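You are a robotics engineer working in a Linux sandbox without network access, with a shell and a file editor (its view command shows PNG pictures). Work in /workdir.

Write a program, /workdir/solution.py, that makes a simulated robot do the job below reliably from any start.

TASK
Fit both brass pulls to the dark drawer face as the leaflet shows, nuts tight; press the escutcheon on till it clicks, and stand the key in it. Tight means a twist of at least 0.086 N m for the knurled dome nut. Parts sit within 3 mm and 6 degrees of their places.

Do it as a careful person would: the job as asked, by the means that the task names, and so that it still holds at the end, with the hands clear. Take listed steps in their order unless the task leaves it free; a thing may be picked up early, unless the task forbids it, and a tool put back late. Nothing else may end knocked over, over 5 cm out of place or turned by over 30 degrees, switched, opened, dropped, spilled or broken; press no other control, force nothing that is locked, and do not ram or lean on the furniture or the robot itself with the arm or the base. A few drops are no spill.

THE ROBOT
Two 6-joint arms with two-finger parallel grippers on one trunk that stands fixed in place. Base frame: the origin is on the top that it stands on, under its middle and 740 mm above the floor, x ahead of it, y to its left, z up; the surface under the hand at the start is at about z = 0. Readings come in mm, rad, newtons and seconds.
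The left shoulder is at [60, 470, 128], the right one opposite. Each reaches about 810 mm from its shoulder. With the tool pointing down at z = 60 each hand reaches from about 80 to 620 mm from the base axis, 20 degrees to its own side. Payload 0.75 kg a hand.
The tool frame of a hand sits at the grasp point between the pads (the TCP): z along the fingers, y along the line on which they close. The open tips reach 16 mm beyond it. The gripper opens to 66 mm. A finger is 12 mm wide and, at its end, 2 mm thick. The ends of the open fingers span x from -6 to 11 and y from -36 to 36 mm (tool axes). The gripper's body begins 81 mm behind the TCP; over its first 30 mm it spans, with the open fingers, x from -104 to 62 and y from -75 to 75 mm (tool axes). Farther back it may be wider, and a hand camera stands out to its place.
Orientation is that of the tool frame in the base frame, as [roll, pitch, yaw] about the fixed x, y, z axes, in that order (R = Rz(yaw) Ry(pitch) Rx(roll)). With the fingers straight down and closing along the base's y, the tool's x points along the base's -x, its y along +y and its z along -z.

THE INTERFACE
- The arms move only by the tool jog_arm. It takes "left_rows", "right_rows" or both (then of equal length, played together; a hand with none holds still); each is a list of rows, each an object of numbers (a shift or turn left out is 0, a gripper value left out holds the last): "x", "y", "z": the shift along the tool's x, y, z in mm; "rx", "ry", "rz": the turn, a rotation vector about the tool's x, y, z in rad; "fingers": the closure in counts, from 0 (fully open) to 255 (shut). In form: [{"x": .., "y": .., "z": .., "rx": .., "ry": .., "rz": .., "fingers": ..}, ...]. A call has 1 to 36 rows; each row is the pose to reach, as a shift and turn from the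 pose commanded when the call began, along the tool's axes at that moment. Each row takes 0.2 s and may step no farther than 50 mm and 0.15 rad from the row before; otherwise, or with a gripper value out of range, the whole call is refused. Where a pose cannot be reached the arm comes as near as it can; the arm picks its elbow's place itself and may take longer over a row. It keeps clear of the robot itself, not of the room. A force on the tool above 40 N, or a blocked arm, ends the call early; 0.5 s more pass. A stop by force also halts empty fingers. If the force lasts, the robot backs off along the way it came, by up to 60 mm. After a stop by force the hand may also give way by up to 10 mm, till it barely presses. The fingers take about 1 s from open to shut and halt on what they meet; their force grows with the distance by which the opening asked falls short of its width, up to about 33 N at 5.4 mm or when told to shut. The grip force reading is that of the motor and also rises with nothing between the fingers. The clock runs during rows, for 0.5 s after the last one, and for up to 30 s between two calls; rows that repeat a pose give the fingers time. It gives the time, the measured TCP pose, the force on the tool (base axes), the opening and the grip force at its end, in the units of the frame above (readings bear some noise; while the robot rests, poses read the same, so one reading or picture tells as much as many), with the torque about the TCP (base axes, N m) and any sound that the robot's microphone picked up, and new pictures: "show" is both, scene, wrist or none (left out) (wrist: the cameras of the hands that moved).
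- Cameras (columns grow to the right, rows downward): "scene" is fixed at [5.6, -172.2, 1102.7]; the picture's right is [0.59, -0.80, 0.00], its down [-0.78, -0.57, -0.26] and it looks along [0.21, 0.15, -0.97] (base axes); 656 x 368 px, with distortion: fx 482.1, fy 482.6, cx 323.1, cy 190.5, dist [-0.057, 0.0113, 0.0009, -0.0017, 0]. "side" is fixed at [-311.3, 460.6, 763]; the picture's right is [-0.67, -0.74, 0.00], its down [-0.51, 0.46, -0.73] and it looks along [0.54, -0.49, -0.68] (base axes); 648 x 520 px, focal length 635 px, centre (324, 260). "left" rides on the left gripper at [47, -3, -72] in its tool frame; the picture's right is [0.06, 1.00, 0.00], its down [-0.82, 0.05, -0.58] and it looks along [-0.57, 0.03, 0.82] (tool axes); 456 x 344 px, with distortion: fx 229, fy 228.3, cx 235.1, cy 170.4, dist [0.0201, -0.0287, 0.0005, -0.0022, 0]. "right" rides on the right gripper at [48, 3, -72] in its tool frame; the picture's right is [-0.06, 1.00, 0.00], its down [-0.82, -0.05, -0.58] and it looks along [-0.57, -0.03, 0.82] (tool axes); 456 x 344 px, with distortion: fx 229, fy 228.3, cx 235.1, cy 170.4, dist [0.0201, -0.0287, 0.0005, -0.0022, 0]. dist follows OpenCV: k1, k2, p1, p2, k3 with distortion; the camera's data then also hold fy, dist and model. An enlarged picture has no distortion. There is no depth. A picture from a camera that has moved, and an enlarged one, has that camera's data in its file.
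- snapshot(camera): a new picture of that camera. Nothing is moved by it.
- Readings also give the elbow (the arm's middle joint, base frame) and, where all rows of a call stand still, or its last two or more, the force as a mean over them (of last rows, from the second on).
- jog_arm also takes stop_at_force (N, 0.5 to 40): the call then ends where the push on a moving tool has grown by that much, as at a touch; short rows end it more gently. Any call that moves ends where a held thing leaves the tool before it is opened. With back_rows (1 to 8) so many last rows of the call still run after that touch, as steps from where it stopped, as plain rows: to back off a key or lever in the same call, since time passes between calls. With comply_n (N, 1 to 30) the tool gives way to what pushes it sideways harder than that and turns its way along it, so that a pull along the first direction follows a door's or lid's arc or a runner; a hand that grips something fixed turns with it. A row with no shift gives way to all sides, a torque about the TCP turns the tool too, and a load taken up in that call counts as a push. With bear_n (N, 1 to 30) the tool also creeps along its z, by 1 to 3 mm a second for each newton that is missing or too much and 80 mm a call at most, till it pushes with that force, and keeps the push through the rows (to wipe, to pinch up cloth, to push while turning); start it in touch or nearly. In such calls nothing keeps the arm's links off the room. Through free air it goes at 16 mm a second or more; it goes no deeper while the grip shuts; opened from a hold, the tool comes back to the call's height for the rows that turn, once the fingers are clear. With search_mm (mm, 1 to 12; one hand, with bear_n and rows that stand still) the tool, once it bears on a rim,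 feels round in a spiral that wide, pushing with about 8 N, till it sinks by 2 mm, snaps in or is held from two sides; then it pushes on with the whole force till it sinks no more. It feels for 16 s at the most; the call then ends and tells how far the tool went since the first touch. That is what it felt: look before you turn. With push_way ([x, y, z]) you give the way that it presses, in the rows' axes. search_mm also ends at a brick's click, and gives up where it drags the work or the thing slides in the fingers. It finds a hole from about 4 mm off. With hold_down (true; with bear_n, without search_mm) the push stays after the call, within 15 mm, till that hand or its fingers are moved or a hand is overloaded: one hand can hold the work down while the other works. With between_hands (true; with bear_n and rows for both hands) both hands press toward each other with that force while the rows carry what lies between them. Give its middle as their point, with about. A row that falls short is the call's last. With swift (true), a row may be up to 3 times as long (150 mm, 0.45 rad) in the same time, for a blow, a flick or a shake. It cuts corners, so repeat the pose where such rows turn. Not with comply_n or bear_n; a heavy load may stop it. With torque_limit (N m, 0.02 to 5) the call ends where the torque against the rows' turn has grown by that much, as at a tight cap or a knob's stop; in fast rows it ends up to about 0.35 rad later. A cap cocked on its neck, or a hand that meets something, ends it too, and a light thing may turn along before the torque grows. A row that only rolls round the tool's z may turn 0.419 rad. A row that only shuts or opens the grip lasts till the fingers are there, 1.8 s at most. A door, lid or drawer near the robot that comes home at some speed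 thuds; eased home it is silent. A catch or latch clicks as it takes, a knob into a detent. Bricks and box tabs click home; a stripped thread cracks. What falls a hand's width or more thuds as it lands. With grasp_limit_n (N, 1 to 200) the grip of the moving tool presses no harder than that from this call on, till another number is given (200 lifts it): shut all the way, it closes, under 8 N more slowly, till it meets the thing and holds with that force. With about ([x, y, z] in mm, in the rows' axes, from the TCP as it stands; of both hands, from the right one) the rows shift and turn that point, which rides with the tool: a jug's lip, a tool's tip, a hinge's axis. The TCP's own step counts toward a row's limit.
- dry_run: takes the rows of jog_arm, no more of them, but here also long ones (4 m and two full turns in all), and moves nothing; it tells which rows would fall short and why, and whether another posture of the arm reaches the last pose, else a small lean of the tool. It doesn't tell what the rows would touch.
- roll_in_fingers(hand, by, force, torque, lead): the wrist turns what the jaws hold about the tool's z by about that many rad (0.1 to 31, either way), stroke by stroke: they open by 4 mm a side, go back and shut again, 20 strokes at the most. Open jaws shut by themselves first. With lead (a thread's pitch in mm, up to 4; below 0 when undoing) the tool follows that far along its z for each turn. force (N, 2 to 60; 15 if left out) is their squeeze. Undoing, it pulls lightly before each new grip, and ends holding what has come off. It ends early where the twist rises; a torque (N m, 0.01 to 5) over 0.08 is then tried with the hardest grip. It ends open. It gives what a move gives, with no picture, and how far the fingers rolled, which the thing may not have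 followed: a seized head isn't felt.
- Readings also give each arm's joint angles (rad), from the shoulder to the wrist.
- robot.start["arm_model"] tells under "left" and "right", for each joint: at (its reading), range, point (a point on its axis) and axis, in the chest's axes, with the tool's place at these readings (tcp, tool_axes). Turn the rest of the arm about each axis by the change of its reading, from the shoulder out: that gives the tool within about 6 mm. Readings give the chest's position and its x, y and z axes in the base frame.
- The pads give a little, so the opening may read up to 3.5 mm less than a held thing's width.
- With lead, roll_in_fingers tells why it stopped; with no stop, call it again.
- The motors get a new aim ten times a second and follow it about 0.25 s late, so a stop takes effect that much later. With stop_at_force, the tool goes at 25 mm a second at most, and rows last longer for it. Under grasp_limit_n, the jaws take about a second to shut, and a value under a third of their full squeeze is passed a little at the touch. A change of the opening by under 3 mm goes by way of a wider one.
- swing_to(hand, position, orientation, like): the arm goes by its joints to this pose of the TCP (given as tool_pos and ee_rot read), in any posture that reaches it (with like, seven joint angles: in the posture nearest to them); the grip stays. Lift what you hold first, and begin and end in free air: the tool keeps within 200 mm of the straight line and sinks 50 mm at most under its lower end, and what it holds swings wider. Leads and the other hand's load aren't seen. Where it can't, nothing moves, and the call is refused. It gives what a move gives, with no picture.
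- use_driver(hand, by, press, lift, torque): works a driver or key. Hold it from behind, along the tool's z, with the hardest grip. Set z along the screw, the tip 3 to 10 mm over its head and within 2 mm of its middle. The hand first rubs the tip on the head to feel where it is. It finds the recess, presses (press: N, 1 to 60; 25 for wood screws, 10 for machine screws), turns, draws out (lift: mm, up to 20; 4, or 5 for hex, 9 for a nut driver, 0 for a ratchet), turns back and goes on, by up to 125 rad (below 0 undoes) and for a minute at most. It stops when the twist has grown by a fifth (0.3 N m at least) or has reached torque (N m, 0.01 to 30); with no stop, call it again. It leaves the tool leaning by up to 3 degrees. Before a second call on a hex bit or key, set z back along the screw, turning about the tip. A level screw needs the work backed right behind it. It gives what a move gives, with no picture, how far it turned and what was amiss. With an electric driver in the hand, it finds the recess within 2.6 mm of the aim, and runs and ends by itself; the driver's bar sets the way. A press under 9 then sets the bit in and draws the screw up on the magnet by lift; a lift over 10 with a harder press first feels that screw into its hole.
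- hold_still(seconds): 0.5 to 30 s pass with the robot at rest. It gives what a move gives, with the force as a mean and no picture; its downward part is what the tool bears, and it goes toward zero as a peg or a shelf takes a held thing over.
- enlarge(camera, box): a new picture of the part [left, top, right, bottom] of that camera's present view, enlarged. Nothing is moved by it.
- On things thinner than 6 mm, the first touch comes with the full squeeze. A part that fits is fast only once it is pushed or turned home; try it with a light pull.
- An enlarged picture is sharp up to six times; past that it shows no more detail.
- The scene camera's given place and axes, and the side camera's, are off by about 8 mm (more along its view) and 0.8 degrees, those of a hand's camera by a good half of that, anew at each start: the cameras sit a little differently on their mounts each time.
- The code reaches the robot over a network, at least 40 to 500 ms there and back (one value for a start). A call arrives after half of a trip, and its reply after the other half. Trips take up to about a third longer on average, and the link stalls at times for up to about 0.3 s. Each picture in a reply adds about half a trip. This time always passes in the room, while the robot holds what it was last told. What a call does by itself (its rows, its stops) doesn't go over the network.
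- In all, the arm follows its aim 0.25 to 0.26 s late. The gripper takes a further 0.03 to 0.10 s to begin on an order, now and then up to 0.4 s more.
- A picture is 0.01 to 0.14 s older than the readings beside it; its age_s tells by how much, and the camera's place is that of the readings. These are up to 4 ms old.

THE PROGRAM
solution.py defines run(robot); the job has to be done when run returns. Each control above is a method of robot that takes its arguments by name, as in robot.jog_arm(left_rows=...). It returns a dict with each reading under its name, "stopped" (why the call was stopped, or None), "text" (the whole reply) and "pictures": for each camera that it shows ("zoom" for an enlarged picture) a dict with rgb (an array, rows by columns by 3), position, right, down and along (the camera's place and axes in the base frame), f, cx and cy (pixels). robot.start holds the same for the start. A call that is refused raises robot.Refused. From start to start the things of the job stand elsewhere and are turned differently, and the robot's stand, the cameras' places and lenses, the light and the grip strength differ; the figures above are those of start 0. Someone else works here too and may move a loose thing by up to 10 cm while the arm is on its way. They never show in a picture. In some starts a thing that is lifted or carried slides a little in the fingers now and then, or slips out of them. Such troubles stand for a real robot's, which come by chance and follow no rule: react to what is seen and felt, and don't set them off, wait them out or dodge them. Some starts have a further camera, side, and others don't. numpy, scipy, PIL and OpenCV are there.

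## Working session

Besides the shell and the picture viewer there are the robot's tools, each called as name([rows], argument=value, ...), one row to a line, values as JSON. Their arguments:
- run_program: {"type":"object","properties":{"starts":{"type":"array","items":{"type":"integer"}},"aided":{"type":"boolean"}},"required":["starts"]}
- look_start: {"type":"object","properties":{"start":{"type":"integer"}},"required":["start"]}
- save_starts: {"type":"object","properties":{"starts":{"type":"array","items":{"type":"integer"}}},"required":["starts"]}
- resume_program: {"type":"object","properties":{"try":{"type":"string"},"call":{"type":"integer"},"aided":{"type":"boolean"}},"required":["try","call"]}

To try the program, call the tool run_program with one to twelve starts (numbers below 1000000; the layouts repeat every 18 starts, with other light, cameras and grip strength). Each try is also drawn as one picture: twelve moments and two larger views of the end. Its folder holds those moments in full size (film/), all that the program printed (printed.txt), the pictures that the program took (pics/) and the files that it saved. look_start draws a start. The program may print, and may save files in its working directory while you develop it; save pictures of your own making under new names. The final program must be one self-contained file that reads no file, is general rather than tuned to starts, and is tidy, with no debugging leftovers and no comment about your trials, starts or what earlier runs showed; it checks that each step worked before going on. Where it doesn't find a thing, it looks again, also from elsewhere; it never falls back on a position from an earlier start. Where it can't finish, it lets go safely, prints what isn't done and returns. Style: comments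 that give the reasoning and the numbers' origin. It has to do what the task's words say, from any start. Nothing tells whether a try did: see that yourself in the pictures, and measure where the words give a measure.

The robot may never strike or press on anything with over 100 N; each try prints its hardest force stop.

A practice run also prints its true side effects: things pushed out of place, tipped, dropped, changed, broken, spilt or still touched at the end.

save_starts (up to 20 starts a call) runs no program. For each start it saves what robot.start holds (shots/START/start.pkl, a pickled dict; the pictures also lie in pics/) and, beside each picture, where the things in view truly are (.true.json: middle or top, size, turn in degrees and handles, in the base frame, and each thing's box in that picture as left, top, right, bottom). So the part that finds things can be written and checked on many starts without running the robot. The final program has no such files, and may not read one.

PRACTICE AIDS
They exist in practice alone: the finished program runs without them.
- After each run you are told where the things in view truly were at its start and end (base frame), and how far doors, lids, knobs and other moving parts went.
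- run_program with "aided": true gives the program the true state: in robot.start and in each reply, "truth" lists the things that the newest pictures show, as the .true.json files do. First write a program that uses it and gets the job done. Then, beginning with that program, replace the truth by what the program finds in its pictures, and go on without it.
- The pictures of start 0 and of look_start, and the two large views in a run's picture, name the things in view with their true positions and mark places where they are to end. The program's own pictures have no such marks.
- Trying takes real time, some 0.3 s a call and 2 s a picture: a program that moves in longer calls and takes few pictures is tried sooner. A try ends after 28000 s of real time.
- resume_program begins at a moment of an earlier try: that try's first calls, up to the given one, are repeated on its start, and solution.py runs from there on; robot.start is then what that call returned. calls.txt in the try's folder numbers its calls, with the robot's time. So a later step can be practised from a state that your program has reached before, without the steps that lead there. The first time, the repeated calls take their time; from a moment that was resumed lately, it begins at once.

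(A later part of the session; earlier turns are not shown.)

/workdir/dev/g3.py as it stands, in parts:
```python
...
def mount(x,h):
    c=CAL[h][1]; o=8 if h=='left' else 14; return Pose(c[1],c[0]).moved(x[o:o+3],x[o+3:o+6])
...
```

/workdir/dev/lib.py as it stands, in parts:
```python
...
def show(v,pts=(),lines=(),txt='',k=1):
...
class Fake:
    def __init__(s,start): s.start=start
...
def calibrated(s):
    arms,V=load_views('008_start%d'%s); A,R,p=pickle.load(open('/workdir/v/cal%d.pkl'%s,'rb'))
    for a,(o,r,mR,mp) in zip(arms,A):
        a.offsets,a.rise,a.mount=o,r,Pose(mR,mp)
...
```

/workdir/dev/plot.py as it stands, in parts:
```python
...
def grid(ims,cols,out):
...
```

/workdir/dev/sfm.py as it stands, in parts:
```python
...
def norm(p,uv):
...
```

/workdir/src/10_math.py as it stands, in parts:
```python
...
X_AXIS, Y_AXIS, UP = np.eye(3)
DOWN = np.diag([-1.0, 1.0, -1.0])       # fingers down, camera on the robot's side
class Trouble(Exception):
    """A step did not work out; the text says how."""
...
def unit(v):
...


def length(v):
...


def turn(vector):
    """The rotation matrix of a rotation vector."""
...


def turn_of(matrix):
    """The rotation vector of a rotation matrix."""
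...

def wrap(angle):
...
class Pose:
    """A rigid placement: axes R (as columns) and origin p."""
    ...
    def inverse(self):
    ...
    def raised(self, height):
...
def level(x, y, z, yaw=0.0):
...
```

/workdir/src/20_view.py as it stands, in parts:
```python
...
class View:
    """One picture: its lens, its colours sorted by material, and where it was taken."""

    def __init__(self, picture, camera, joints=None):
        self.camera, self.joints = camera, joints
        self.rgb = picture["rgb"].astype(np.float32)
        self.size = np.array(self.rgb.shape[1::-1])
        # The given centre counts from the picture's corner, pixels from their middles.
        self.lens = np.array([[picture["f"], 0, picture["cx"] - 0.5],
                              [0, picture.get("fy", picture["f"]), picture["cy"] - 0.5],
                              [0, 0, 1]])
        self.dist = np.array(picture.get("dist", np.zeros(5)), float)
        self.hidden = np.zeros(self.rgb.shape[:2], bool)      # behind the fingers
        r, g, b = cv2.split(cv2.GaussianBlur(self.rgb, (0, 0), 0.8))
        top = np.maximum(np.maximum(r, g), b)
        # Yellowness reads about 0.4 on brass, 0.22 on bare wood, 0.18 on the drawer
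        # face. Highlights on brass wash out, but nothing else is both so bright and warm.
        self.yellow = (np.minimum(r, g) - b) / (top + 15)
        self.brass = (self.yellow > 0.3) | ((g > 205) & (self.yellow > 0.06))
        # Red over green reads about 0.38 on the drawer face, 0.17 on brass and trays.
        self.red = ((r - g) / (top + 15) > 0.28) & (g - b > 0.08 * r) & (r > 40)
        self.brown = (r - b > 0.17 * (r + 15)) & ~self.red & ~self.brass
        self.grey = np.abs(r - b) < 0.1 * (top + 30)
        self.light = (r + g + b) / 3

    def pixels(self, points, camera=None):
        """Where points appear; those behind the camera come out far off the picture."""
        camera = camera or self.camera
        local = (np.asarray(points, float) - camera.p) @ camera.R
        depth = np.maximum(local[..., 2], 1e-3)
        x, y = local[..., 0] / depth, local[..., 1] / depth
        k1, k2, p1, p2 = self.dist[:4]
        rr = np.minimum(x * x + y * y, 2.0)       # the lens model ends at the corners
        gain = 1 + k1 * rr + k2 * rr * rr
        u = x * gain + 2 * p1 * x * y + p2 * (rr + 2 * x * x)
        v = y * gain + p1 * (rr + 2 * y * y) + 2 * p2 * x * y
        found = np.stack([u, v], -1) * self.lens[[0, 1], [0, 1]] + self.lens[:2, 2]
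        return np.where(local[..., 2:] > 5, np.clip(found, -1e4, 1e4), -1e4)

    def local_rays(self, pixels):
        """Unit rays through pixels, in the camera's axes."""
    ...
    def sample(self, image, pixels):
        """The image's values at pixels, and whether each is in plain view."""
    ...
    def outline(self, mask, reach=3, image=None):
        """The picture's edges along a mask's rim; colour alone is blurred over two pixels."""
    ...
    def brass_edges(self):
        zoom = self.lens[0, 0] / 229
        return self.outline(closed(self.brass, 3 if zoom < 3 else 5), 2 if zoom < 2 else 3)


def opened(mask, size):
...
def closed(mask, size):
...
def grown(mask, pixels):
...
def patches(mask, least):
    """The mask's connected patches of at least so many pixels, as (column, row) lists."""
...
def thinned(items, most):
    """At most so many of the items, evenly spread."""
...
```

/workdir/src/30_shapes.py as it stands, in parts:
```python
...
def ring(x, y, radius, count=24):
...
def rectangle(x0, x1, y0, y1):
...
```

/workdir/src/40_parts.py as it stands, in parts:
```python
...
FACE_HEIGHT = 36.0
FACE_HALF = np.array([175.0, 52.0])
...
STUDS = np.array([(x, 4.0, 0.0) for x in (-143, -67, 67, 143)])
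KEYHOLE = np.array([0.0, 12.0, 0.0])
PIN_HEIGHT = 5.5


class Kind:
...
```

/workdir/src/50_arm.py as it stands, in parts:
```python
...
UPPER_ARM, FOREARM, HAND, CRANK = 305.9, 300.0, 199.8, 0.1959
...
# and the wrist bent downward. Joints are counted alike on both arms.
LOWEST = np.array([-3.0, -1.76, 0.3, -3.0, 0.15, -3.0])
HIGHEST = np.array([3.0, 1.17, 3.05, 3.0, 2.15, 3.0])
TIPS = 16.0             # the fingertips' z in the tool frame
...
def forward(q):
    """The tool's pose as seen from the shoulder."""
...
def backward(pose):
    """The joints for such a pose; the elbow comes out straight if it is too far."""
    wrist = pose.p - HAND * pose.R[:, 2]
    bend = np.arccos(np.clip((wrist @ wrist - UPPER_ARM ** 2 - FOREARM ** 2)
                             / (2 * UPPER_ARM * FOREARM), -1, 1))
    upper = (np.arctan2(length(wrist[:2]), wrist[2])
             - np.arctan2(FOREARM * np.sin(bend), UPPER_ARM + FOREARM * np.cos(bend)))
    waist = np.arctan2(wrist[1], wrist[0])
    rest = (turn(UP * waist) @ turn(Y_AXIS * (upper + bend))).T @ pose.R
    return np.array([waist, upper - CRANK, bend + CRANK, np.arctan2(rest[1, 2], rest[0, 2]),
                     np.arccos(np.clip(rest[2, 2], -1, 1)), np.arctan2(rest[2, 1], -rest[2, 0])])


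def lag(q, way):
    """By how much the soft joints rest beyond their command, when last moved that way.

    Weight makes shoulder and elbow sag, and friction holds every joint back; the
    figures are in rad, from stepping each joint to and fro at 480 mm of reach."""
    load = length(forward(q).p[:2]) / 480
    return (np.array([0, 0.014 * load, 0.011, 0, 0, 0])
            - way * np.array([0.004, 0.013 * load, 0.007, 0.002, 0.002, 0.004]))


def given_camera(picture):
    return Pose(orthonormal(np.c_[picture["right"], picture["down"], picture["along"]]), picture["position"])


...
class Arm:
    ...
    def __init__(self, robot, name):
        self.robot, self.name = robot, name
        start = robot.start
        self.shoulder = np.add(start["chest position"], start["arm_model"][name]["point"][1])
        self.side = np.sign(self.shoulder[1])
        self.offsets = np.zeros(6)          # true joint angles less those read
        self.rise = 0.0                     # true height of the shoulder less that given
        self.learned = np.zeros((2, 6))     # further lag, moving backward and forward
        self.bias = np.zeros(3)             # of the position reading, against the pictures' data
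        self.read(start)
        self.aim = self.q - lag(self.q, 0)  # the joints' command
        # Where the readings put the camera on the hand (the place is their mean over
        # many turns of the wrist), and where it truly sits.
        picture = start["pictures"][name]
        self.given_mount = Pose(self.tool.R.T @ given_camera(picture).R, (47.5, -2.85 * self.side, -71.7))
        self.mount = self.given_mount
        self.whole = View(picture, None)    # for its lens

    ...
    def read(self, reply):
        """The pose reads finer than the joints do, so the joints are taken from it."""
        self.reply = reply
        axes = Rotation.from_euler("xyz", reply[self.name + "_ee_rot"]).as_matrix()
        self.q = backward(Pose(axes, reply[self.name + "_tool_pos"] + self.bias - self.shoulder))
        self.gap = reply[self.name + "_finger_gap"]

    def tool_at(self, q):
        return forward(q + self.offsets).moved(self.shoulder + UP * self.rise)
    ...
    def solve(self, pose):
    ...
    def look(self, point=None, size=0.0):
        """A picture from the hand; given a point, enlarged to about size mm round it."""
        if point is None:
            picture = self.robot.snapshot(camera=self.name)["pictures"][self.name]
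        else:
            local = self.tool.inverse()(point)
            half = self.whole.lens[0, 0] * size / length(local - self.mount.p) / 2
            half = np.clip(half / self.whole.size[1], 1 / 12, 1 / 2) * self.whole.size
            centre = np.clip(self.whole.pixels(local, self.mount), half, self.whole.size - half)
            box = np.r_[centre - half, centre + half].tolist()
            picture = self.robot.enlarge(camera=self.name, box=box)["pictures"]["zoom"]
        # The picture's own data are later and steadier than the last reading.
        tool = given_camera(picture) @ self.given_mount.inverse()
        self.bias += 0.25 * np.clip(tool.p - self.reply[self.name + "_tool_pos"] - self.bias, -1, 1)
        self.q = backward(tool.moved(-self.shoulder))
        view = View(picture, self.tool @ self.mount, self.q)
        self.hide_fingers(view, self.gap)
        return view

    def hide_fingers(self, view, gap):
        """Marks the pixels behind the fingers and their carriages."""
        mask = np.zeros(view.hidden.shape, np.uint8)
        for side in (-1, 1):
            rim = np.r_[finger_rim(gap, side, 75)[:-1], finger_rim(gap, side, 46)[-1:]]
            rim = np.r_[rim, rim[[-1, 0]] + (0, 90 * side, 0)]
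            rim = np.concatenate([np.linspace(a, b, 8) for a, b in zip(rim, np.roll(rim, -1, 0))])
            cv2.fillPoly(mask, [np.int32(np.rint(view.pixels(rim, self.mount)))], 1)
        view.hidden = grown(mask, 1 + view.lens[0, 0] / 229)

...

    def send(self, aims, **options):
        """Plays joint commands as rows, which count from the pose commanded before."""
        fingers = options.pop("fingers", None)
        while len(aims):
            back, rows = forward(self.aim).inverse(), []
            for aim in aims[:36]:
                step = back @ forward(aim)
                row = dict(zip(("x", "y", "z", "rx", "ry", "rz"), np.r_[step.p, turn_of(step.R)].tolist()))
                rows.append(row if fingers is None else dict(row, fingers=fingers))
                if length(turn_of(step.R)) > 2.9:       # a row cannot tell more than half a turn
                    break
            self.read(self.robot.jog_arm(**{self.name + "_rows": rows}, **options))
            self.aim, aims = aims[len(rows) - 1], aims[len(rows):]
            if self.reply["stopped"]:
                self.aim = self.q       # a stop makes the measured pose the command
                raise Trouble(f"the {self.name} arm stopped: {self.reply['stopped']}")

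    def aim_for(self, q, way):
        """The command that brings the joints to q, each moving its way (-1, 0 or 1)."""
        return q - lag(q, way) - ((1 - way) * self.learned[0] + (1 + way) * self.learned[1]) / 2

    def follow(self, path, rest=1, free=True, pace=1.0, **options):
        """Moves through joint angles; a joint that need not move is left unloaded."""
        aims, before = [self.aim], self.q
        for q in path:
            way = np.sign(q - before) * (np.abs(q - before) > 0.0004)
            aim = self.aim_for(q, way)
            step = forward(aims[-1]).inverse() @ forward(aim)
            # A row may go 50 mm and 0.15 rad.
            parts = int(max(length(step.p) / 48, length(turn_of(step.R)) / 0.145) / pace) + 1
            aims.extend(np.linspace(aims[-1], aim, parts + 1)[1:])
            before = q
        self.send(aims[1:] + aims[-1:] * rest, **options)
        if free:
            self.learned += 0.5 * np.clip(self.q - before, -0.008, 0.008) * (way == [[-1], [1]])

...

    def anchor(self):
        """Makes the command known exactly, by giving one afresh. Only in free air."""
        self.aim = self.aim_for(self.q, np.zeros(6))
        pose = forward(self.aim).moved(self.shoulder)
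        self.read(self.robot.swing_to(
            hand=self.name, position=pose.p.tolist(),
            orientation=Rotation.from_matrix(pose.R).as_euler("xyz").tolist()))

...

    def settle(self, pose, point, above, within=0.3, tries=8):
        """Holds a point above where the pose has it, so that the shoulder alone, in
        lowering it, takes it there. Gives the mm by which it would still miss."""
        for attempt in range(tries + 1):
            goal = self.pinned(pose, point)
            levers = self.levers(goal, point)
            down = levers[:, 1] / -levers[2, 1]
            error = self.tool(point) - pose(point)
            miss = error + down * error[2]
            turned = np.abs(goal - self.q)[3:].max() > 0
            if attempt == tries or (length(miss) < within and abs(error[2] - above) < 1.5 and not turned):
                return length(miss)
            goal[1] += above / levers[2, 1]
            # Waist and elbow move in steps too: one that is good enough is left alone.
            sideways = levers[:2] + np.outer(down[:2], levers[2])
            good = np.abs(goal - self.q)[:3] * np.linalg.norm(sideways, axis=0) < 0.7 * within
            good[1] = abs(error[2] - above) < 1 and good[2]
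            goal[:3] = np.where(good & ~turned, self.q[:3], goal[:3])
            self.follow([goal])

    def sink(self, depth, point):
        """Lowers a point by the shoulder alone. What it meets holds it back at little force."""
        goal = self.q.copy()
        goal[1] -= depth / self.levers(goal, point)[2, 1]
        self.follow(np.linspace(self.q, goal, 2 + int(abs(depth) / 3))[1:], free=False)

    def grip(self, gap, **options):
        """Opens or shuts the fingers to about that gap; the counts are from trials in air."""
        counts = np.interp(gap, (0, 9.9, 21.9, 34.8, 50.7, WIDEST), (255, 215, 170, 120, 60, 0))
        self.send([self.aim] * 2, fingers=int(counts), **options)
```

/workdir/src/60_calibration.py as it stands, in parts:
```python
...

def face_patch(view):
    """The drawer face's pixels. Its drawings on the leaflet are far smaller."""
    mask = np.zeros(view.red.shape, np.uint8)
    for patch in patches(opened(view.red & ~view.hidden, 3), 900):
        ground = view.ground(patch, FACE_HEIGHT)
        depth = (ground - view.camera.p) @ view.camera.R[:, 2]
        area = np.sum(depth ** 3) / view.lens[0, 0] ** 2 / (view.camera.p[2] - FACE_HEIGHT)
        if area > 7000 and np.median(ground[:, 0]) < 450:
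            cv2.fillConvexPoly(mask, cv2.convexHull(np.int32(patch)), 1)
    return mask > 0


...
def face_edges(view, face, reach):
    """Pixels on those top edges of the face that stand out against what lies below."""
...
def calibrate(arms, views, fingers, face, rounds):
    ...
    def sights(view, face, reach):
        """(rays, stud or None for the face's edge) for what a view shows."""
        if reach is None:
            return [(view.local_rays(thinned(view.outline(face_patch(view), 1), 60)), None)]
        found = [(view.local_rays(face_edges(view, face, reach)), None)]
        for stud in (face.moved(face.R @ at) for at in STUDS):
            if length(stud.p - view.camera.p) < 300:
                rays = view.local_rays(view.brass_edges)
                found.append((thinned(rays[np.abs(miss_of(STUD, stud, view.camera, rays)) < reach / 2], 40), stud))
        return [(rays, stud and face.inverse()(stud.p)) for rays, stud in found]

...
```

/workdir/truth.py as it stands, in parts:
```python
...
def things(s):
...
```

View /workdir/v/a.png

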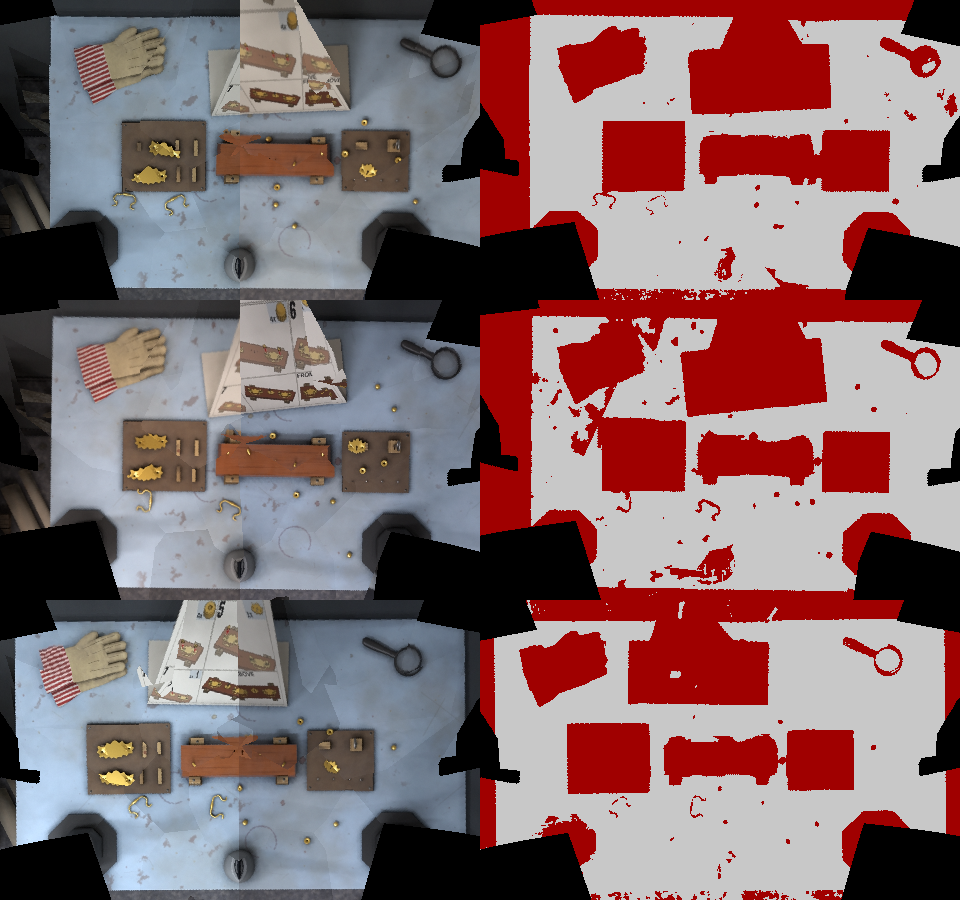

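```bash
cd /workdir
python - <<'E'
import re
p='/workdir/src/20_view.py'; s=open(p).read()
old=s[s.index("    def __init__(self, picture, camera, joints=None):"):s.index("    def pixels(self")]
new='''    def __init__(self, picture, camera, joints=None, balance=(1, 1, 1)):
        self.camera, self.joints = camera, joints
        self.rgb = picture["rgb"].astype(np.float32)
        self.size = np.array(self.rgb.shape[1::-1])
        # The given centre counts from the picture's corner, pixels from their middles.
        self.lens = np.array([[picture["f"], 0, picture["cx"] - 0.5],
                              [0, picture.get("fy", picture["f"]), picture["cy"] - 0.5],
                              [0, 0, 1]])
        self.dist = np.array(picture.get("dist", np.zeros(5)), float)
        self.hidden = np.zeros(self.rgb.shape[:2], bool)      # behind the fingers
        self.sort_colours(balance)

    def sort_colours(self, balance):
        """Sorts the pixels by material; balance undoes the camera's colour cast."""
        r, g, b = cv2.split(cv2.GaussianBlur(self.rgb, (0, 0), 0.8) * np.float32(balance))
        top = np.maximum(np.maximum(r, g), b)
        self.light = (r + g + b) / 3
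        # Yellowness reads about 0.4 on brass, 0.22 on bare wood, 0.18 on the drawer
        # face. Highlights on brass wash out, but nothing else is both so bright and warm.
        self.yellow = (np.minimum(r, g) - b) / (top + 15)
        self.brass = (self.yellow > 0.3) | ((g > 205) & (self.yellow > 0.08))
        # Red over green reads about 0.38 on the drawer face, 0.17 on brass and trays.
        self.red = ((r - g) / (top + 15) > 0.28) & (g - b > 0.08 * r) & (r > 40)
        # Red over blue reads -0.15 on the bench, 0 on paper and steel, 0.3 on the trays.
        self.warm = (r - b) / (top + 15)
        self.bench = (self.warm < -0.07) & (b > 60)
        self.brown = (self.warm > 0.17) & ~self.red & ~self.brass
        self.grey = (self.warm > -0.07) & (self.warm < 0.15)

'''
s=s.replace(old,new)
open(p,'w').write(s)
E
cat > dev/t12.py <<'E'
from lib import *
from truth import things
def balance(views):
    P=np.stack(np.meshgrid(np.arange(-20,700,10.),np.arange(-550,551,10.),[0.]),-1).reshape(-1,3)
    C=np.concatenate([c[ok] for c,ok in (v.sample(v.rgb,v.pixels(P)) for v in views)]); C=C[C.mean(1)>70]
    C=C/C[:,1:2]; C=C[C[:,2]-C[:,0]>np.percentile(C[:,2]-C[:,0],50)]
    return np.median(C,0)
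ims=[]
for s in (0,7,10):
    arms,V,face=calibrated(s)
    for a in arms:
        S=[v for v in V[a] if v.what=='survey']; b=balance(S); print(s,a.name,b.round(3).tolist())
        for v in S: v.sort_colours(np.array([.9,1,1.1])/b)
        for v in S[1:5:3]:
            im=show(v); m=np.zeros_like(im); m[v.bench]=(160,100,60); m[v.brown]=(30,60,100); m[v.red]=(0,0,200); m[v.grey]=(130,130,130); m[v.brass]=(0,255,255); m[v.hidden]=0; ims.append(cv2.resize(m,None,fx=.75,fy=.75,interpolation=cv2.INTER_AREA))
grid(ims,4,'v/a.png')
E
python dev/t12.py
```

```text
0 left [0.8840000033378601, 1.0, 1.1080000400543213]
0 right [0.9390000104904175, 1.0, 1.0720000267028809]
7 left [0.9670000076293945, 1.0, 1.065000057220459]
7 right [0.925000011920929, 1.0, 1.128000020980835]
10 left [0.8849999904632568, 1.0, 1.121000051498413]
10 right [0.8960000276565552, 1.0, 1.1330000162124634]
```

View /workdir/v/a.png

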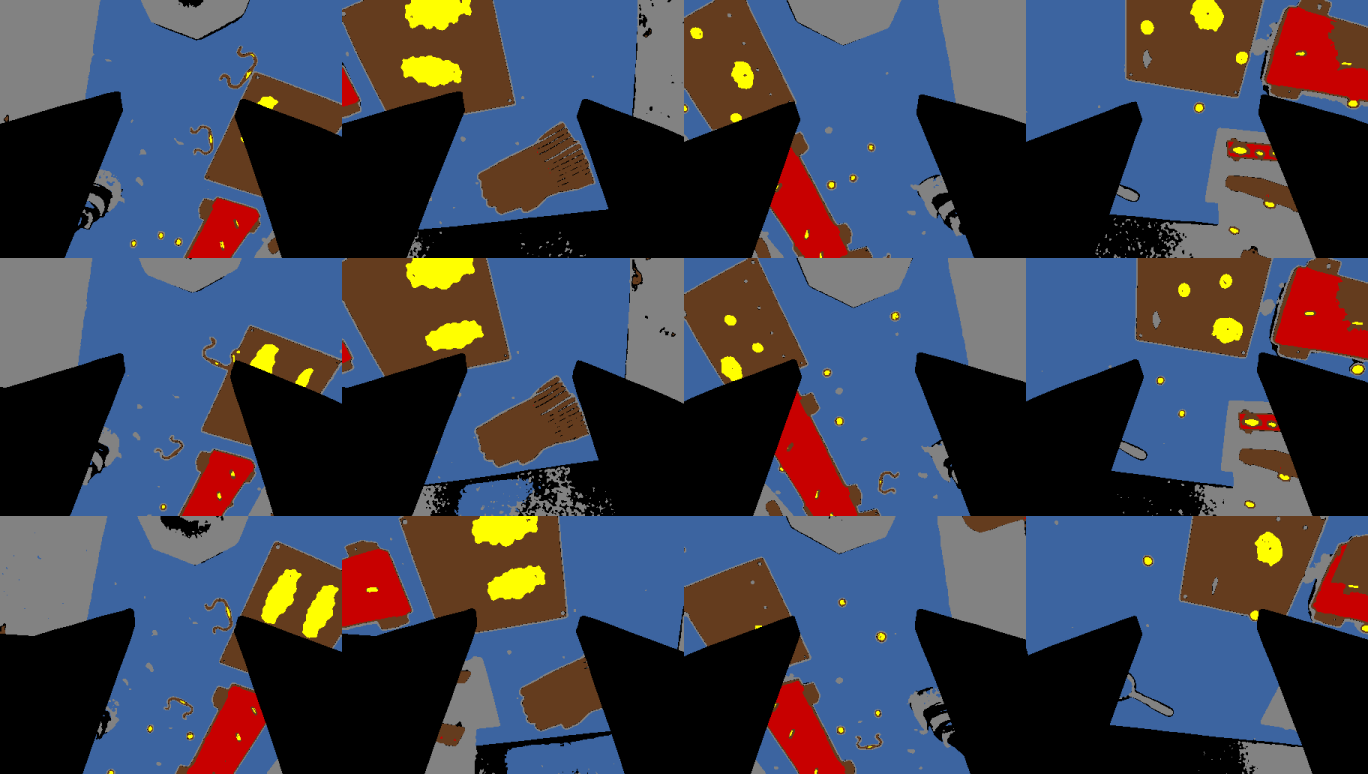

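```bash
cd /workdir && python - <<'E'
p='/workdir/src/50_arm.py'; s=open(p).read()
def sub(a,b,new):
    global s
    i=s.index(a); j=s.index(b,i) if b else len(s); s=s[:i]+new+s[j:]
s=s.replace("LOWEST = np.array([-3.0, -1.76, 0.3,","LOWEST = np.array([-3.0, -1.76, 0.33,")
s=s.replace('''the elbow comes out straight if it is too far."""''','''if it is too far, the arm points at it, all but straight."""''')
s=s.replace("/ (2 * UPPER_ARM * FOREARM), -1, 1))","/ (2 * UPPER_ARM * FOREARM), -1, np.cos(0.13)))")
sub("def lag(q, way):","def given_camera",'''def lag(q, way):
    """By how much the soft joints rest beyond their command, when last moved that way.

    Weight makes shoulder and elbow sag, and friction holds every joint back; the
    figures are in rad, fitted to where the arm comes to rest in many postures."""
    shoulder = 0.016 * np.sin(q[1] + CRANK) + 0.010 * np.sin(q[1] + q[2])
    return (np.array([0, shoulder, 0.011 * np.sin(q[1] + q[2]), 0, 0, 0])
            - way * np.array([0.0045, 0.0025 + 0.56 * abs(shoulder), 0.009, 0.002, 0.002, 0.006]))


''')
s=s.replace('''        self.read(start)
''','''        self.balance = np.ones(3)           # gains that undo the camera's colour cast
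        self.heard = ""                     # the sounds since they were last cleared
        self.load = np.zeros((0, 3))        # points of what it holds, in the tool frame
        self.read(start)
''')
s=s.replace('''        self.gap = reply[self.name + "_finger_gap"]
''','''        self.gap = reply[self.name + "_finger_gap"]
        self.heard += " ".join(line for line in reply["text"].splitlines() if line.startswith("heard"))
''')
s=s.replace("view = View(picture, self.tool @ self.mount, self.q)","view = View(picture, self.tool @ self.mount, self.q, self.balance)")
sub("    def send(self, aims","    def aim_for",'''    def jog(self, rows, aim, **options):
        """Plays rows that end at the joint command aim."""
        self.read(self.robot.jog_arm(**{self.name + "_rows": rows}, **options))
        self.aim = aim
        if self.reply["stopped"]:
            self.aim = self.q           # a stop makes the measured pose the command
            raise Trouble(f"the {self.name} arm stopped: {self.reply['stopped']}")

    def send(self, aims, **fingers):
        """Plays joint commands as rows, which count from the pose commanded before."""
        while len(aims):
            back, rows = forward(self.aim).inverse(), []
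            for aim in aims[:36]:
                step = back @ forward(aim)
                rows.append(dict(zip(("x", "y", "z", "rx", "ry", "rz"),
                                     np.r_[step.p, turn_of(step.R)].tolist()), **fingers))
                if length(turn_of(step.R)) > 2.9:       # beyond half a turn the vector flips
                    break
            self.jog(rows, aims[len(rows) - 1])
            aims = aims[len(rows):]

    def roll(self, angle, step=0.4, **options):
        """Turns the last joint alone; positive is clockwise with the fingers down."""
        rows = [{"rz": float(a)} for a in np.linspace(0, angle, int(np.ceil(abs(angle) / step)) + 1)[1:]]
        self.jog(rows + rows[-1:], self.aim + angle * np.eye(6)[5], **options)

''')
sub("    def follow(self","    def anchor",'''    def follow(self, path, rest=2, learn=False):
        """Moves through joint angles; a joint that need not move is left unloaded.

        The arm needs about a second to come to rest, so rest rows repeat the end.
        With learn, what it then still lacks is added to later commands."""
        aims, before = [self.aim], self.q
        for q in path:
            way = np.sign(q - before) * (np.abs(q - before) > 0.0004)
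            aim = self.aim_for(q, way)
            step = forward(aims[-1]).inverse() @ forward(aim)
            # A row may go 50 mm and 0.15 rad.
            parts = int(max(length(step.p) / 46, length(turn_of(step.R)) / 0.14,
                            np.abs(aim - aims[-1]).max() / 0.2)) + 1
            aims.extend(np.linspace(aims[-1], aim, parts + 1)[1:])
            before = q
        self.send(aims[1:] + aims[-1:] * rest)
        if learn:
            self.learned += 0.6 * np.clip(self.q - before, -0.008, 0.008) * (way == [[-1], [1]])
            self.learned = np.clip(self.learned, -0.015, 0.015)

    def line(self, start, pose, step=36.0):
        """Joint angles from joints start to the pose, eased at both ends.

        The tool keeps evenly to its height and to its distance from the shoulder, so
        it neither dips on the way nor cuts in close to the arm's own foot."""
        end = np.clip(self.solve(pose), LOWEST, HIGHEST)
        ends = [self.tool_at(q).p - self.shoulder for q in (start, end)]
        first, last = (np.array([length(p[:2]), np.arctan2(p[1], p[0]), p[2]]) for p in ends)
        turns = np.abs(end - start)
        count = max(length(ends[1] - ends[0]) / step,
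                    (turns[0] + turns[3:].max()) / 0.13 if turns[3:].max() > 0.3 else 0)
        speeds = np.minimum(np.arange(1, int(count) + 2 + (count > 1)), 2.0)
        speeds = np.minimum(speeds, speeds[::-1])
        path = []
        for part in np.cumsum(speeds) / speeds.sum():
            # Turning as the joints would keeps the wrist's roll within its range.
            even = start + (end - start) * part
            radius, heading, height = first + (last - first) * part
            place = self.shoulder + (radius * np.cos(heading), radius * np.sin(heading), height)
            q = self.solve(Pose(self.tool_at(even).R, place))
            path.append(np.clip(even + wrap(q - even), LOWEST, HIGHEST))
        return path

    def path_through(self, poses, step=36.0):
        path = [self.q]
        for pose in poses:
            path += self.line(path[-1], pose, step)
        return path[1:]

    def move(self, *poses, step=36.0, rest=2):
        self.follow(self.path_through(poses, step), rest)

''')
s=s.replace('''            hand=self.name, position=pose.p.tolist(),''','''            hand=self.name, like=list(self.reply[self.name + "_joint angles"]), position=pose.p.tolist(),''')
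s=s.replace("within=0.3, tries=8","within=0.4, tries=9").replace("            self.follow([goal])\n","            self.follow([goal], rest=3, learn=True)\n")
s=s.replace("2 + int(abs(depth) / 3))[1:], free=False)","2 + int(abs(depth) / 3))[1:])")
s=s.replace("def grip(self, gap, **options):","def grip(self, gap):").replace("fingers=int(counts), **options)","fingers=int(counts))")
open(p,'w').write(s)

p='/workdir/src/40_parts.py'; s=open(p).read()
s=s.replace("PIN_HEIGHT = 5.5\n","PIN_HEIGHT = 5.5\nTRAY_HEIGHT, REST_HEIGHT = 9.0, 19.0        # the trays, and the wooden rests on them\n")
open(p,'w').write(s)

p='/workdir/src/60_calibration.py'; s=open(p).read()
s=s.replace('''def face_patch(view):''','''def balance_colours(arm, views):
    """Sets the camera's colour gains so that the bench, the bluest thing on it, always reads alike."""
    grid = np.stack(np.meshgrid(np.arange(-20, 700, 10.0), np.arange(-550, 551, 10.0), [0.0]), -1)
    colours = np.concatenate([rgb[plain] for rgb, plain in
                              (view.sample(view.rgb, view.pixels(grid)) for view in views)])
    colours = colours[colours.mean(1) > 70]
    colours = colours / colours[:, 1:2]
    blue = colours[:, 2] - colours[:, 0]
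    arm.balance = (0.91, 1, 1.1) / np.median(colours[blue > np.median(blue)], axis=0)
    for view in views:
        view.sort_colours(arm.balance)


def face_patch(view):''')
s=s.replace('''        if reach is None:
            return [(view.local_rays(thinned(view.outline(face_patch(view), 1), 60)), None)]
        found = [(view.local_rays(face_edges(view, face, reach)), None)]
''','''        if reach is None:
            return [(view.local_rays(thinned(view.outline(face_patch(view), 1), 60)), None)] * (view.zoom < 1.2)
        found = [(view.local_rays(face_edges(view, face, round(reach * view.zoom))), None)]
''')
open(p,'w').write(s)

p='/workdir/src/20_view.py'; s=open(p).read()
s=s.replace('''        self.hidden = np.zeros''','''        self.zoom = picture["f"] / 229
        self.hidden = np.zeros''',1)
s=s.replace('''        zoom = self.lens[0, 0] / 229
        return self.outline(closed(self.brass, 3 if zoom < 3 else 5), 2 if zoom < 2 else 3)''','''        return self.outline(closed(self.brass, 3 if self.zoom < 3 else 5), 2 if self.zoom < 1.5 else 3)''')
s=s.replace('''        self.brass = (self.yellow > 0.3) | ((g > 205) & (self.yellow > 0.08))
''','''        self.core = (self.yellow > 0.3) | ((g > 205) & (self.yellow > 0.08))
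        # Colours blur, so the rim of brass lies halfway between it and what is beside it.
        beside = cv2.erode(self.yellow, np.ones((9, 9)))
        self.brass = self.core | (grown(self.core, 3) & (self.yellow > (beside + 0.42) / 2))
''')
open(p,'w').write(s)
p='/workdir/src/50_arm.py'; s=open(p).read(); s=s.replace("grown(mask, 1 + view.lens[0, 0] / 229)","grown(mask, 1 + view.zoom)"); open(p,'w').write(s)
E
cat > src/55_room.py <<'E'


# ---------------------------------------------------------------- the room

def hand_points():
    """The gripper's body as the interface gives it, and its camera, in the tool frame."""
    xs, ys = np.linspace(-104, 62, 5), np.linspace(-75, 75, 5)
    return np.array([(x, y, -81) for x in xs for y in ys]
                    + [(x, y, -135) for x in xs[::2] for y in ys[::2]]
                    + [(64, y, -60) for y in (-21, 21)])


def finger_points(gap, heights=(0, 6, 12, 20, 30, 45, 65)):
    """Points on both fingers, with a millimetre to spare at the edges (see finger_rim)."""
    return np.array([(x, side * y, TIPS - h) for h in heights for side in (-1, 1)
                     for x in np.linspace(-2.8 - 0.355 * h, 9.2 + 0.187 * h, 3)
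                     for y in (gap / 2, gap / 2 + 2 + 0.47 * h)])


HAND_POINTS = hand_points()
TALL = 2000.0


class Room:
    """What stands on the bench, as heights on a grid, and the ways round it.

    There are two maps: close, true to size, for the fingers at work; and wide, with
    everything 22 mm broader, for the rest of the arm and for travelling."""

    CELL, LOW = 2.5, np.array([-300.0, -900.0])

    def __init__(self, arms):
        self.x, self.y = np.mgrid[self.LOW[0]:850:self.CELL, self.LOW[1]:900:self.CELL]
        self.cells = np.stack([self.x, self.y, 0 * self.x], -1)
        # The camera mast at the origin and the arms' feet, with 12 mm more for the mast.
        self.robot = np.maximum(self.disc((0, 0), 37, TALL), self.disc((0, 0), 50, 80))
        for arm in arms:
            self.robot = np.max([self.robot, self.disc(arm.shoulder, 102, 30),
                                 self.disc(arm.shoulder, 70, 170)], axis=0)
        self.close = self.robot
        self.wide = self.spread(self.robot, 22)

    def disc(self, centre, radius, height):
        return height * (np.hypot(self.x - centre[0], self.y - centre[1]) < radius)

    def spread(self, heights, by):
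        size = 2 * round(by / self.CELL) + 1
        return cv2.dilate(np.float32(heights), cv2.getStructuringElement(cv2.MORPH_ELLIPSE, (size, size)))

    def at(self, grid, points):
        index = np.rint((np.asarray(points)[..., :2] - self.LOW) / self.CELL).astype(int)
        index = np.clip(index, 0, np.array(grid.shape) - 1)
        return grid[index[..., 0], index[..., 1]]

    def chart(self, views, face):
        """Maps the bench from the survey's pictures."""
        counts = np.zeros((4,) + self.x.shape)
        for view in views:
            paper = view.grey & (view.light > 0.7 * np.percentile(view.light, 80))
            layers = np.stack([np.ones_like(paper), view.bench, paper, view.warm > 0.17], -1)
            values, plain = view.sample(layers, view.pixels(self.cells))
            counts += np.moveaxis(values, -1, 0) * plain
        seen, bench, paper, wood = counts
        x, y = np.moveaxis(face.inverse()(self.cells)[..., :2], -1, 0)
        # The bench stands in a corner: walls run along its right end and its back.
        walls = (x > 690 - 10) | (y > 430 - 10)
        self.bare = closed(bench > 0, 11) & ~walls & (self.robot == 0) & (self.x > -30) & (x > -670)
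        board = (np.abs(x) < FACE_HALF[0] + 1) & (np.abs(y) < FACE_HALF[1] + 1)
        clamps = (np.abs(np.abs(x) - 130) < 22) & (np.abs(y) < 79)
        self.bare &= ~board & ~clamps
        self.leaflet = self.slope((bench == 0) & (paper > 0.4 * seen) & (y > 60) & ~walls)
        self.fixed = np.max([self.robot, TALL * walls, FACE_HEIGHT * (board | clamps), self.leaflet]
                            + [self.disc(face(stud), 10, FACE_HEIGHT + 29) for stud in STUDS], axis=0)
        # Trays with their rests, and the things lying at the back, stay under 28 mm.
        self.low = np.maximum(28.0 * ((bench == 0) & (seen > 0) & ~self.bare & (self.x > 100)),
                              self.spread(self.leaflet, 15))

    def slope(self, paper):
        """The leaflet's heights: from its front edge it leans back at 54 degrees, up to 265 mm."""
        found = patches(opened(closed(paper, 9), 7), 2000)
        if not found:
            raise Trouble("the leaflet is not in view, so the way round it is unknown")
        mask = np.zeros(paper.shape, np.uint8)
        cv2.fillConvexPoly(mask, cv2.convexHull(np.int32(max(found, key=len))), 1)
        mask = grown(mask, 2)
        behind = np.cumsum(np.maximum.accumulate(mask, axis=0), axis=0) * self.CELL
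        return np.minimum(behind * 1.38, 275) * (behind < 260)

    def furnish(self, loose):
        """Makes both maps; loose lists the (place, radius, height) of movable things."""
        close, wide = self.fixed, self.low
        free = self.bare
        for place, radius, height in loose:
            disc = self.disc(place, radius, height)
            wide, free = np.maximum(wide, disc), free & (disc == 0)
            if height > 45:
                close = np.maximum(close, disc)
        self.close, self.wide = close, self.spread(np.maximum(close, wide), 22)
        self.space = cv2.distanceTransform(free.astype(np.uint8), cv2.DIST_L2, 5) * self.CELL

    # -- how much room there is, in mm of height

    def over(self, grid, points):
        return float(np.min(points[:, 2] - self.at(grid, points)))

    def arm_margin(self, arm, q):
        """For the hand's body, the forearm and the top of the upper arm (each 100 mm thick)."""
        tool = arm.tool_at(q)
        plane = turn(UP * q[0])
        knuckle = arm.shoulder + plane @ (300 * np.sin(q[1]), 0, 300 * np.cos(q[1]))
        axis = np.linspace(knuckle, tool.p - HAND * tool.R[:, 2], 7)
        rim = np.c_[ring(0, 0, 30, 4), np.full(4, -50)] @ plane.T
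        return self.over(self.wide, np.r_[tool(HAND_POINTS), (axis[:, None] + rim).reshape(-1, 3)])

    def travel_margin(self, arm, q):
        points = arm.tool_at(q)(np.r_[finger_points(arm.gap, (0, 30, 65)), arm.load])
        return min(self.arm_margin(arm, q), self.over(self.wide, points))

    def fingers_fit(self, tool, gaps):
        """Whether the fingers keep off the fixed things, on the way down and as they shut."""
        points = tool(np.concatenate([finger_points(gap) for gap in gaps]))
        heights = self.at(self.close, points)
        return bool(np.all((heights == 0) | (points[:, 2] > heights - 2)))

    def in_sight(self, eye, points):
        steps = np.linspace(points, np.broadcast_to(eye, np.shape(points)), 60)[1:]
        return np.all(steps[..., 2] > self.at(self.close, steps), axis=0)

    # -- getting about

    def perch(self, arm, pose):
        """The pose raised as little as will put it in free air."""
        for height in range(0, 120, 12):
            if self.travel_margin(arm, np.clip(arm.solve(pose.raised(height)), LOWEST, HIGHEST)) > 18:
                return pose.raised(height)
        return pose.raised(40)

    def go(self, arm, pose, rest=2):
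        """Takes the arm to a pose: straight up into free air, across, and straight down."""
        start, end = self.perch(arm, arm.tool), self.perch(arm, pose)
        first, last = (np.clip(arm.solve(p), LOWEST, HIGHEST) for p in (start, end))
        wanted = min(18, self.travel_margin(arm, first), self.travel_margin(arm, last)) - 3
        routes = [[]] + [[aloft(arm, start, height, radii), aloft(arm, end, height, radii)]
                         for height in (125, 175, 235) for radii in ((0, 900), (320, 500), (320, 380))]
        best = (-np.inf, [])
        for route in routes:
            path = [first]
            for point in route + [end]:
                path += arm.line(path[-1], point)
            best = max(best, (min(self.travel_margin(arm, q) for q in path), route), key=lambda b: b[0])
            if best[0] >= wanted:
                break
        if best[0] < min(wanted, 3):
            raise Trouble(f"there is no clear way for the {arm.name} arm")
        poses, before = [], arm.tool
        for point in [start] + best[1] + [end, pose]:
            if length(point.p - before.p) + 100 * length(turn_of(point.R @ before.R.T)) > 0.5:
                poses.append(point)
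            before = point
        arm.move(*(poses or [pose]), rest=rest)


def aloft(arm, pose, height, radii):
    """The pose at no less than that height, and within the given distances of the shoulder."""
    out = (pose.p - arm.shoulder)[:2]
    place = arm.shoulder[:2] + unit(out) * np.clip(length(out), *radii)
    return Pose(pose.R, (*place, max(pose.p[2], height)))


def hand_axes(yaw, tilt):
    """Fingers down, tipped toward the camera's side by tilt, then turned about the upright."""
    return turn(UP * yaw) @ turn(Y_AXIS * tilt) @ DOWN


def fanned(arm, heading, radius, height, tilt):
    """A pose in the arm's own plane; degrees, with the heading counted toward the other arm."""
    yaw = -arm.side * np.radians(heading)
    place = arm.shoulder[:2] + radius * np.array([np.cos(yaw), np.sin(yaw)])
    return Pose(hand_axes(yaw, np.radians(tilt)), (*place, height))


def sighting_pose(arm, point, yaw, tilt, distance):
    """The tool's pose that shows a point just beyond the fingertips, 15 degrees off their line."""
    axes = hand_axes(yaw, tilt)
    return Pose(axes, point - axes @ (arm.mount.p + distance * np.array([-0.257, 0, 0.966])))
E
cat > dev/t13.py <<'E'
from lib import *
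from truth import things
import time
ims=[]
for s in (0,7,10):
    arms,V,face=calibrated(s); S=[]
    for a in arms:
        W=[v for v in V[a] if v.what=='survey']; balance_colours(a,W); S+=W
    t=time.time(); room=Room(arms); room.chart(S,face); room.furnish([]); print(time.time()-t)
    im=np.zeros(room.x.shape+(3,),np.uint8); im[...,2]=np.clip(room.close*.8+(room.close>0)*40,0,255); im[...,1]=np.clip(room.wide*.5+(room.wide>0)*40,0,255); im[...,0]=room.bare*120
    L=[t for t in things(s) if 'leaflet' in t['name']][0]; c=level(*L['centre'],np.radians(L['yaw']))(np.c_[rectangle(-210,210,-96,96),np.zeros(4)])
    cv2.polylines(im,[np.int32(((c[:,:2]-room.LOW)/2.5)[:,::-1])],True,(255,255,255))
    ims.append(im[::-1,::-1][:400].copy())
# coverage
SV=[(0,230,260,25),(75,230,260,25),(98,295,240,12),(60,320,240,12),(15,330,240,12),(8,460,210,10),(40,470,210,10),(70,450,210,10)]
cnt=np.zeros(room.x.shape)
for a in arms:
    v=V[a][0]
    for p in SV:
        P=fanned(a,*p); v.camera=P@a.mount; ok=v.sample(v.hidden,v.pixels(room.cells))[1]&(np.linalg.norm(room.cells-v.camera.p,axis=-1)<480); cnt+=ok; print(p,a.solve(P),room.travel_margin(a,a.solve(P)))
im=cv2.applyColorMap(np.uint8(cnt*50),cv2.COLORMAP_JET)
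for s in range(18):
    for t in things(s):
        if 'brass ' in t['name'] or 'nut' in t['name']: cv2.circle(im,tuple(np.int32(((np.array(t['centre'][:2])-room.LOW)/2.5)[::-1]).tolist()),2,(255,255,255),-1)
ims.append(im[::-1,::-1][:400].copy())
grid(ims,2,'v/a.png')
E
python dev/t13.py
```

```text
2.4765429496765137
1.8939464092254639
1.884638786315918
(0, 230, 260, 25) [-0.02 -0.15  1.69  0.04  2.01 -0.  ] 204.63906767791752
(75, 230, 260, 25) [-1.33 -0.15  1.69  0.04  2.01 -0.  ] 204.63906767791752
(98, 295, 240, 12) [-1.73 -0.08  1.63  0.04  1.77 -0.  ] -1649.5728897459833
(60, 320, 240, 12) [-1.07  0.01  1.54  0.04  1.79 -0.  ] 195.76748565396943
(15, 330, 240, 12) [-0.29  0.04  1.5   0.04  1.8  -0.  ] 195.76748565396937
(8, 460, 210, 10) [-0.16  0.51  0.91  0.04  1.88 -0.  ] 64.71001751662823
(40, 470, 210, 10) [-0.72  0.56  0.82  0.04  1.92 -0.  ] 109.56002362014368
(70, 450, 210, 10) [-1.25  0.46  0.99  0.04  1.85 -0.  ] 157.75686105433724
(0, 230, 260, 25) [ 0.01 -0.15  1.69 -0.05  2.05  0.03] 204.72249961800776
(75, 230, 260, 25) [ 1.32 -0.15  1.69 -0.05  2.05  0.03] 204.72249961800776
(98, 295, 240, 12) [ 1.72 -0.07  1.63 -0.05  1.81  0.03] -1649.5728897459833
(60, 320, 240, 12) [ 1.06  0.01  1.53 -0.05  1.82  0.03] 195.76748565396943
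(15, 330, 240, 12) [ 0.28  0.04  1.49 -0.05  1.83  0.03] 195.76748565396937
(8, 460, 210, 10) [ 0.15  0.51  0.9  -0.05  1.91  0.03] 193.75686105433738
(40, 470, 210, 10) [ 0.71  0.56  0.82 -0.05  1.95  0.03] 109.56002362014368
(70, 450, 210, 10) [ 1.24  0.46  0.98 -0.05  1.88  0.03] 157.75686105433724
```

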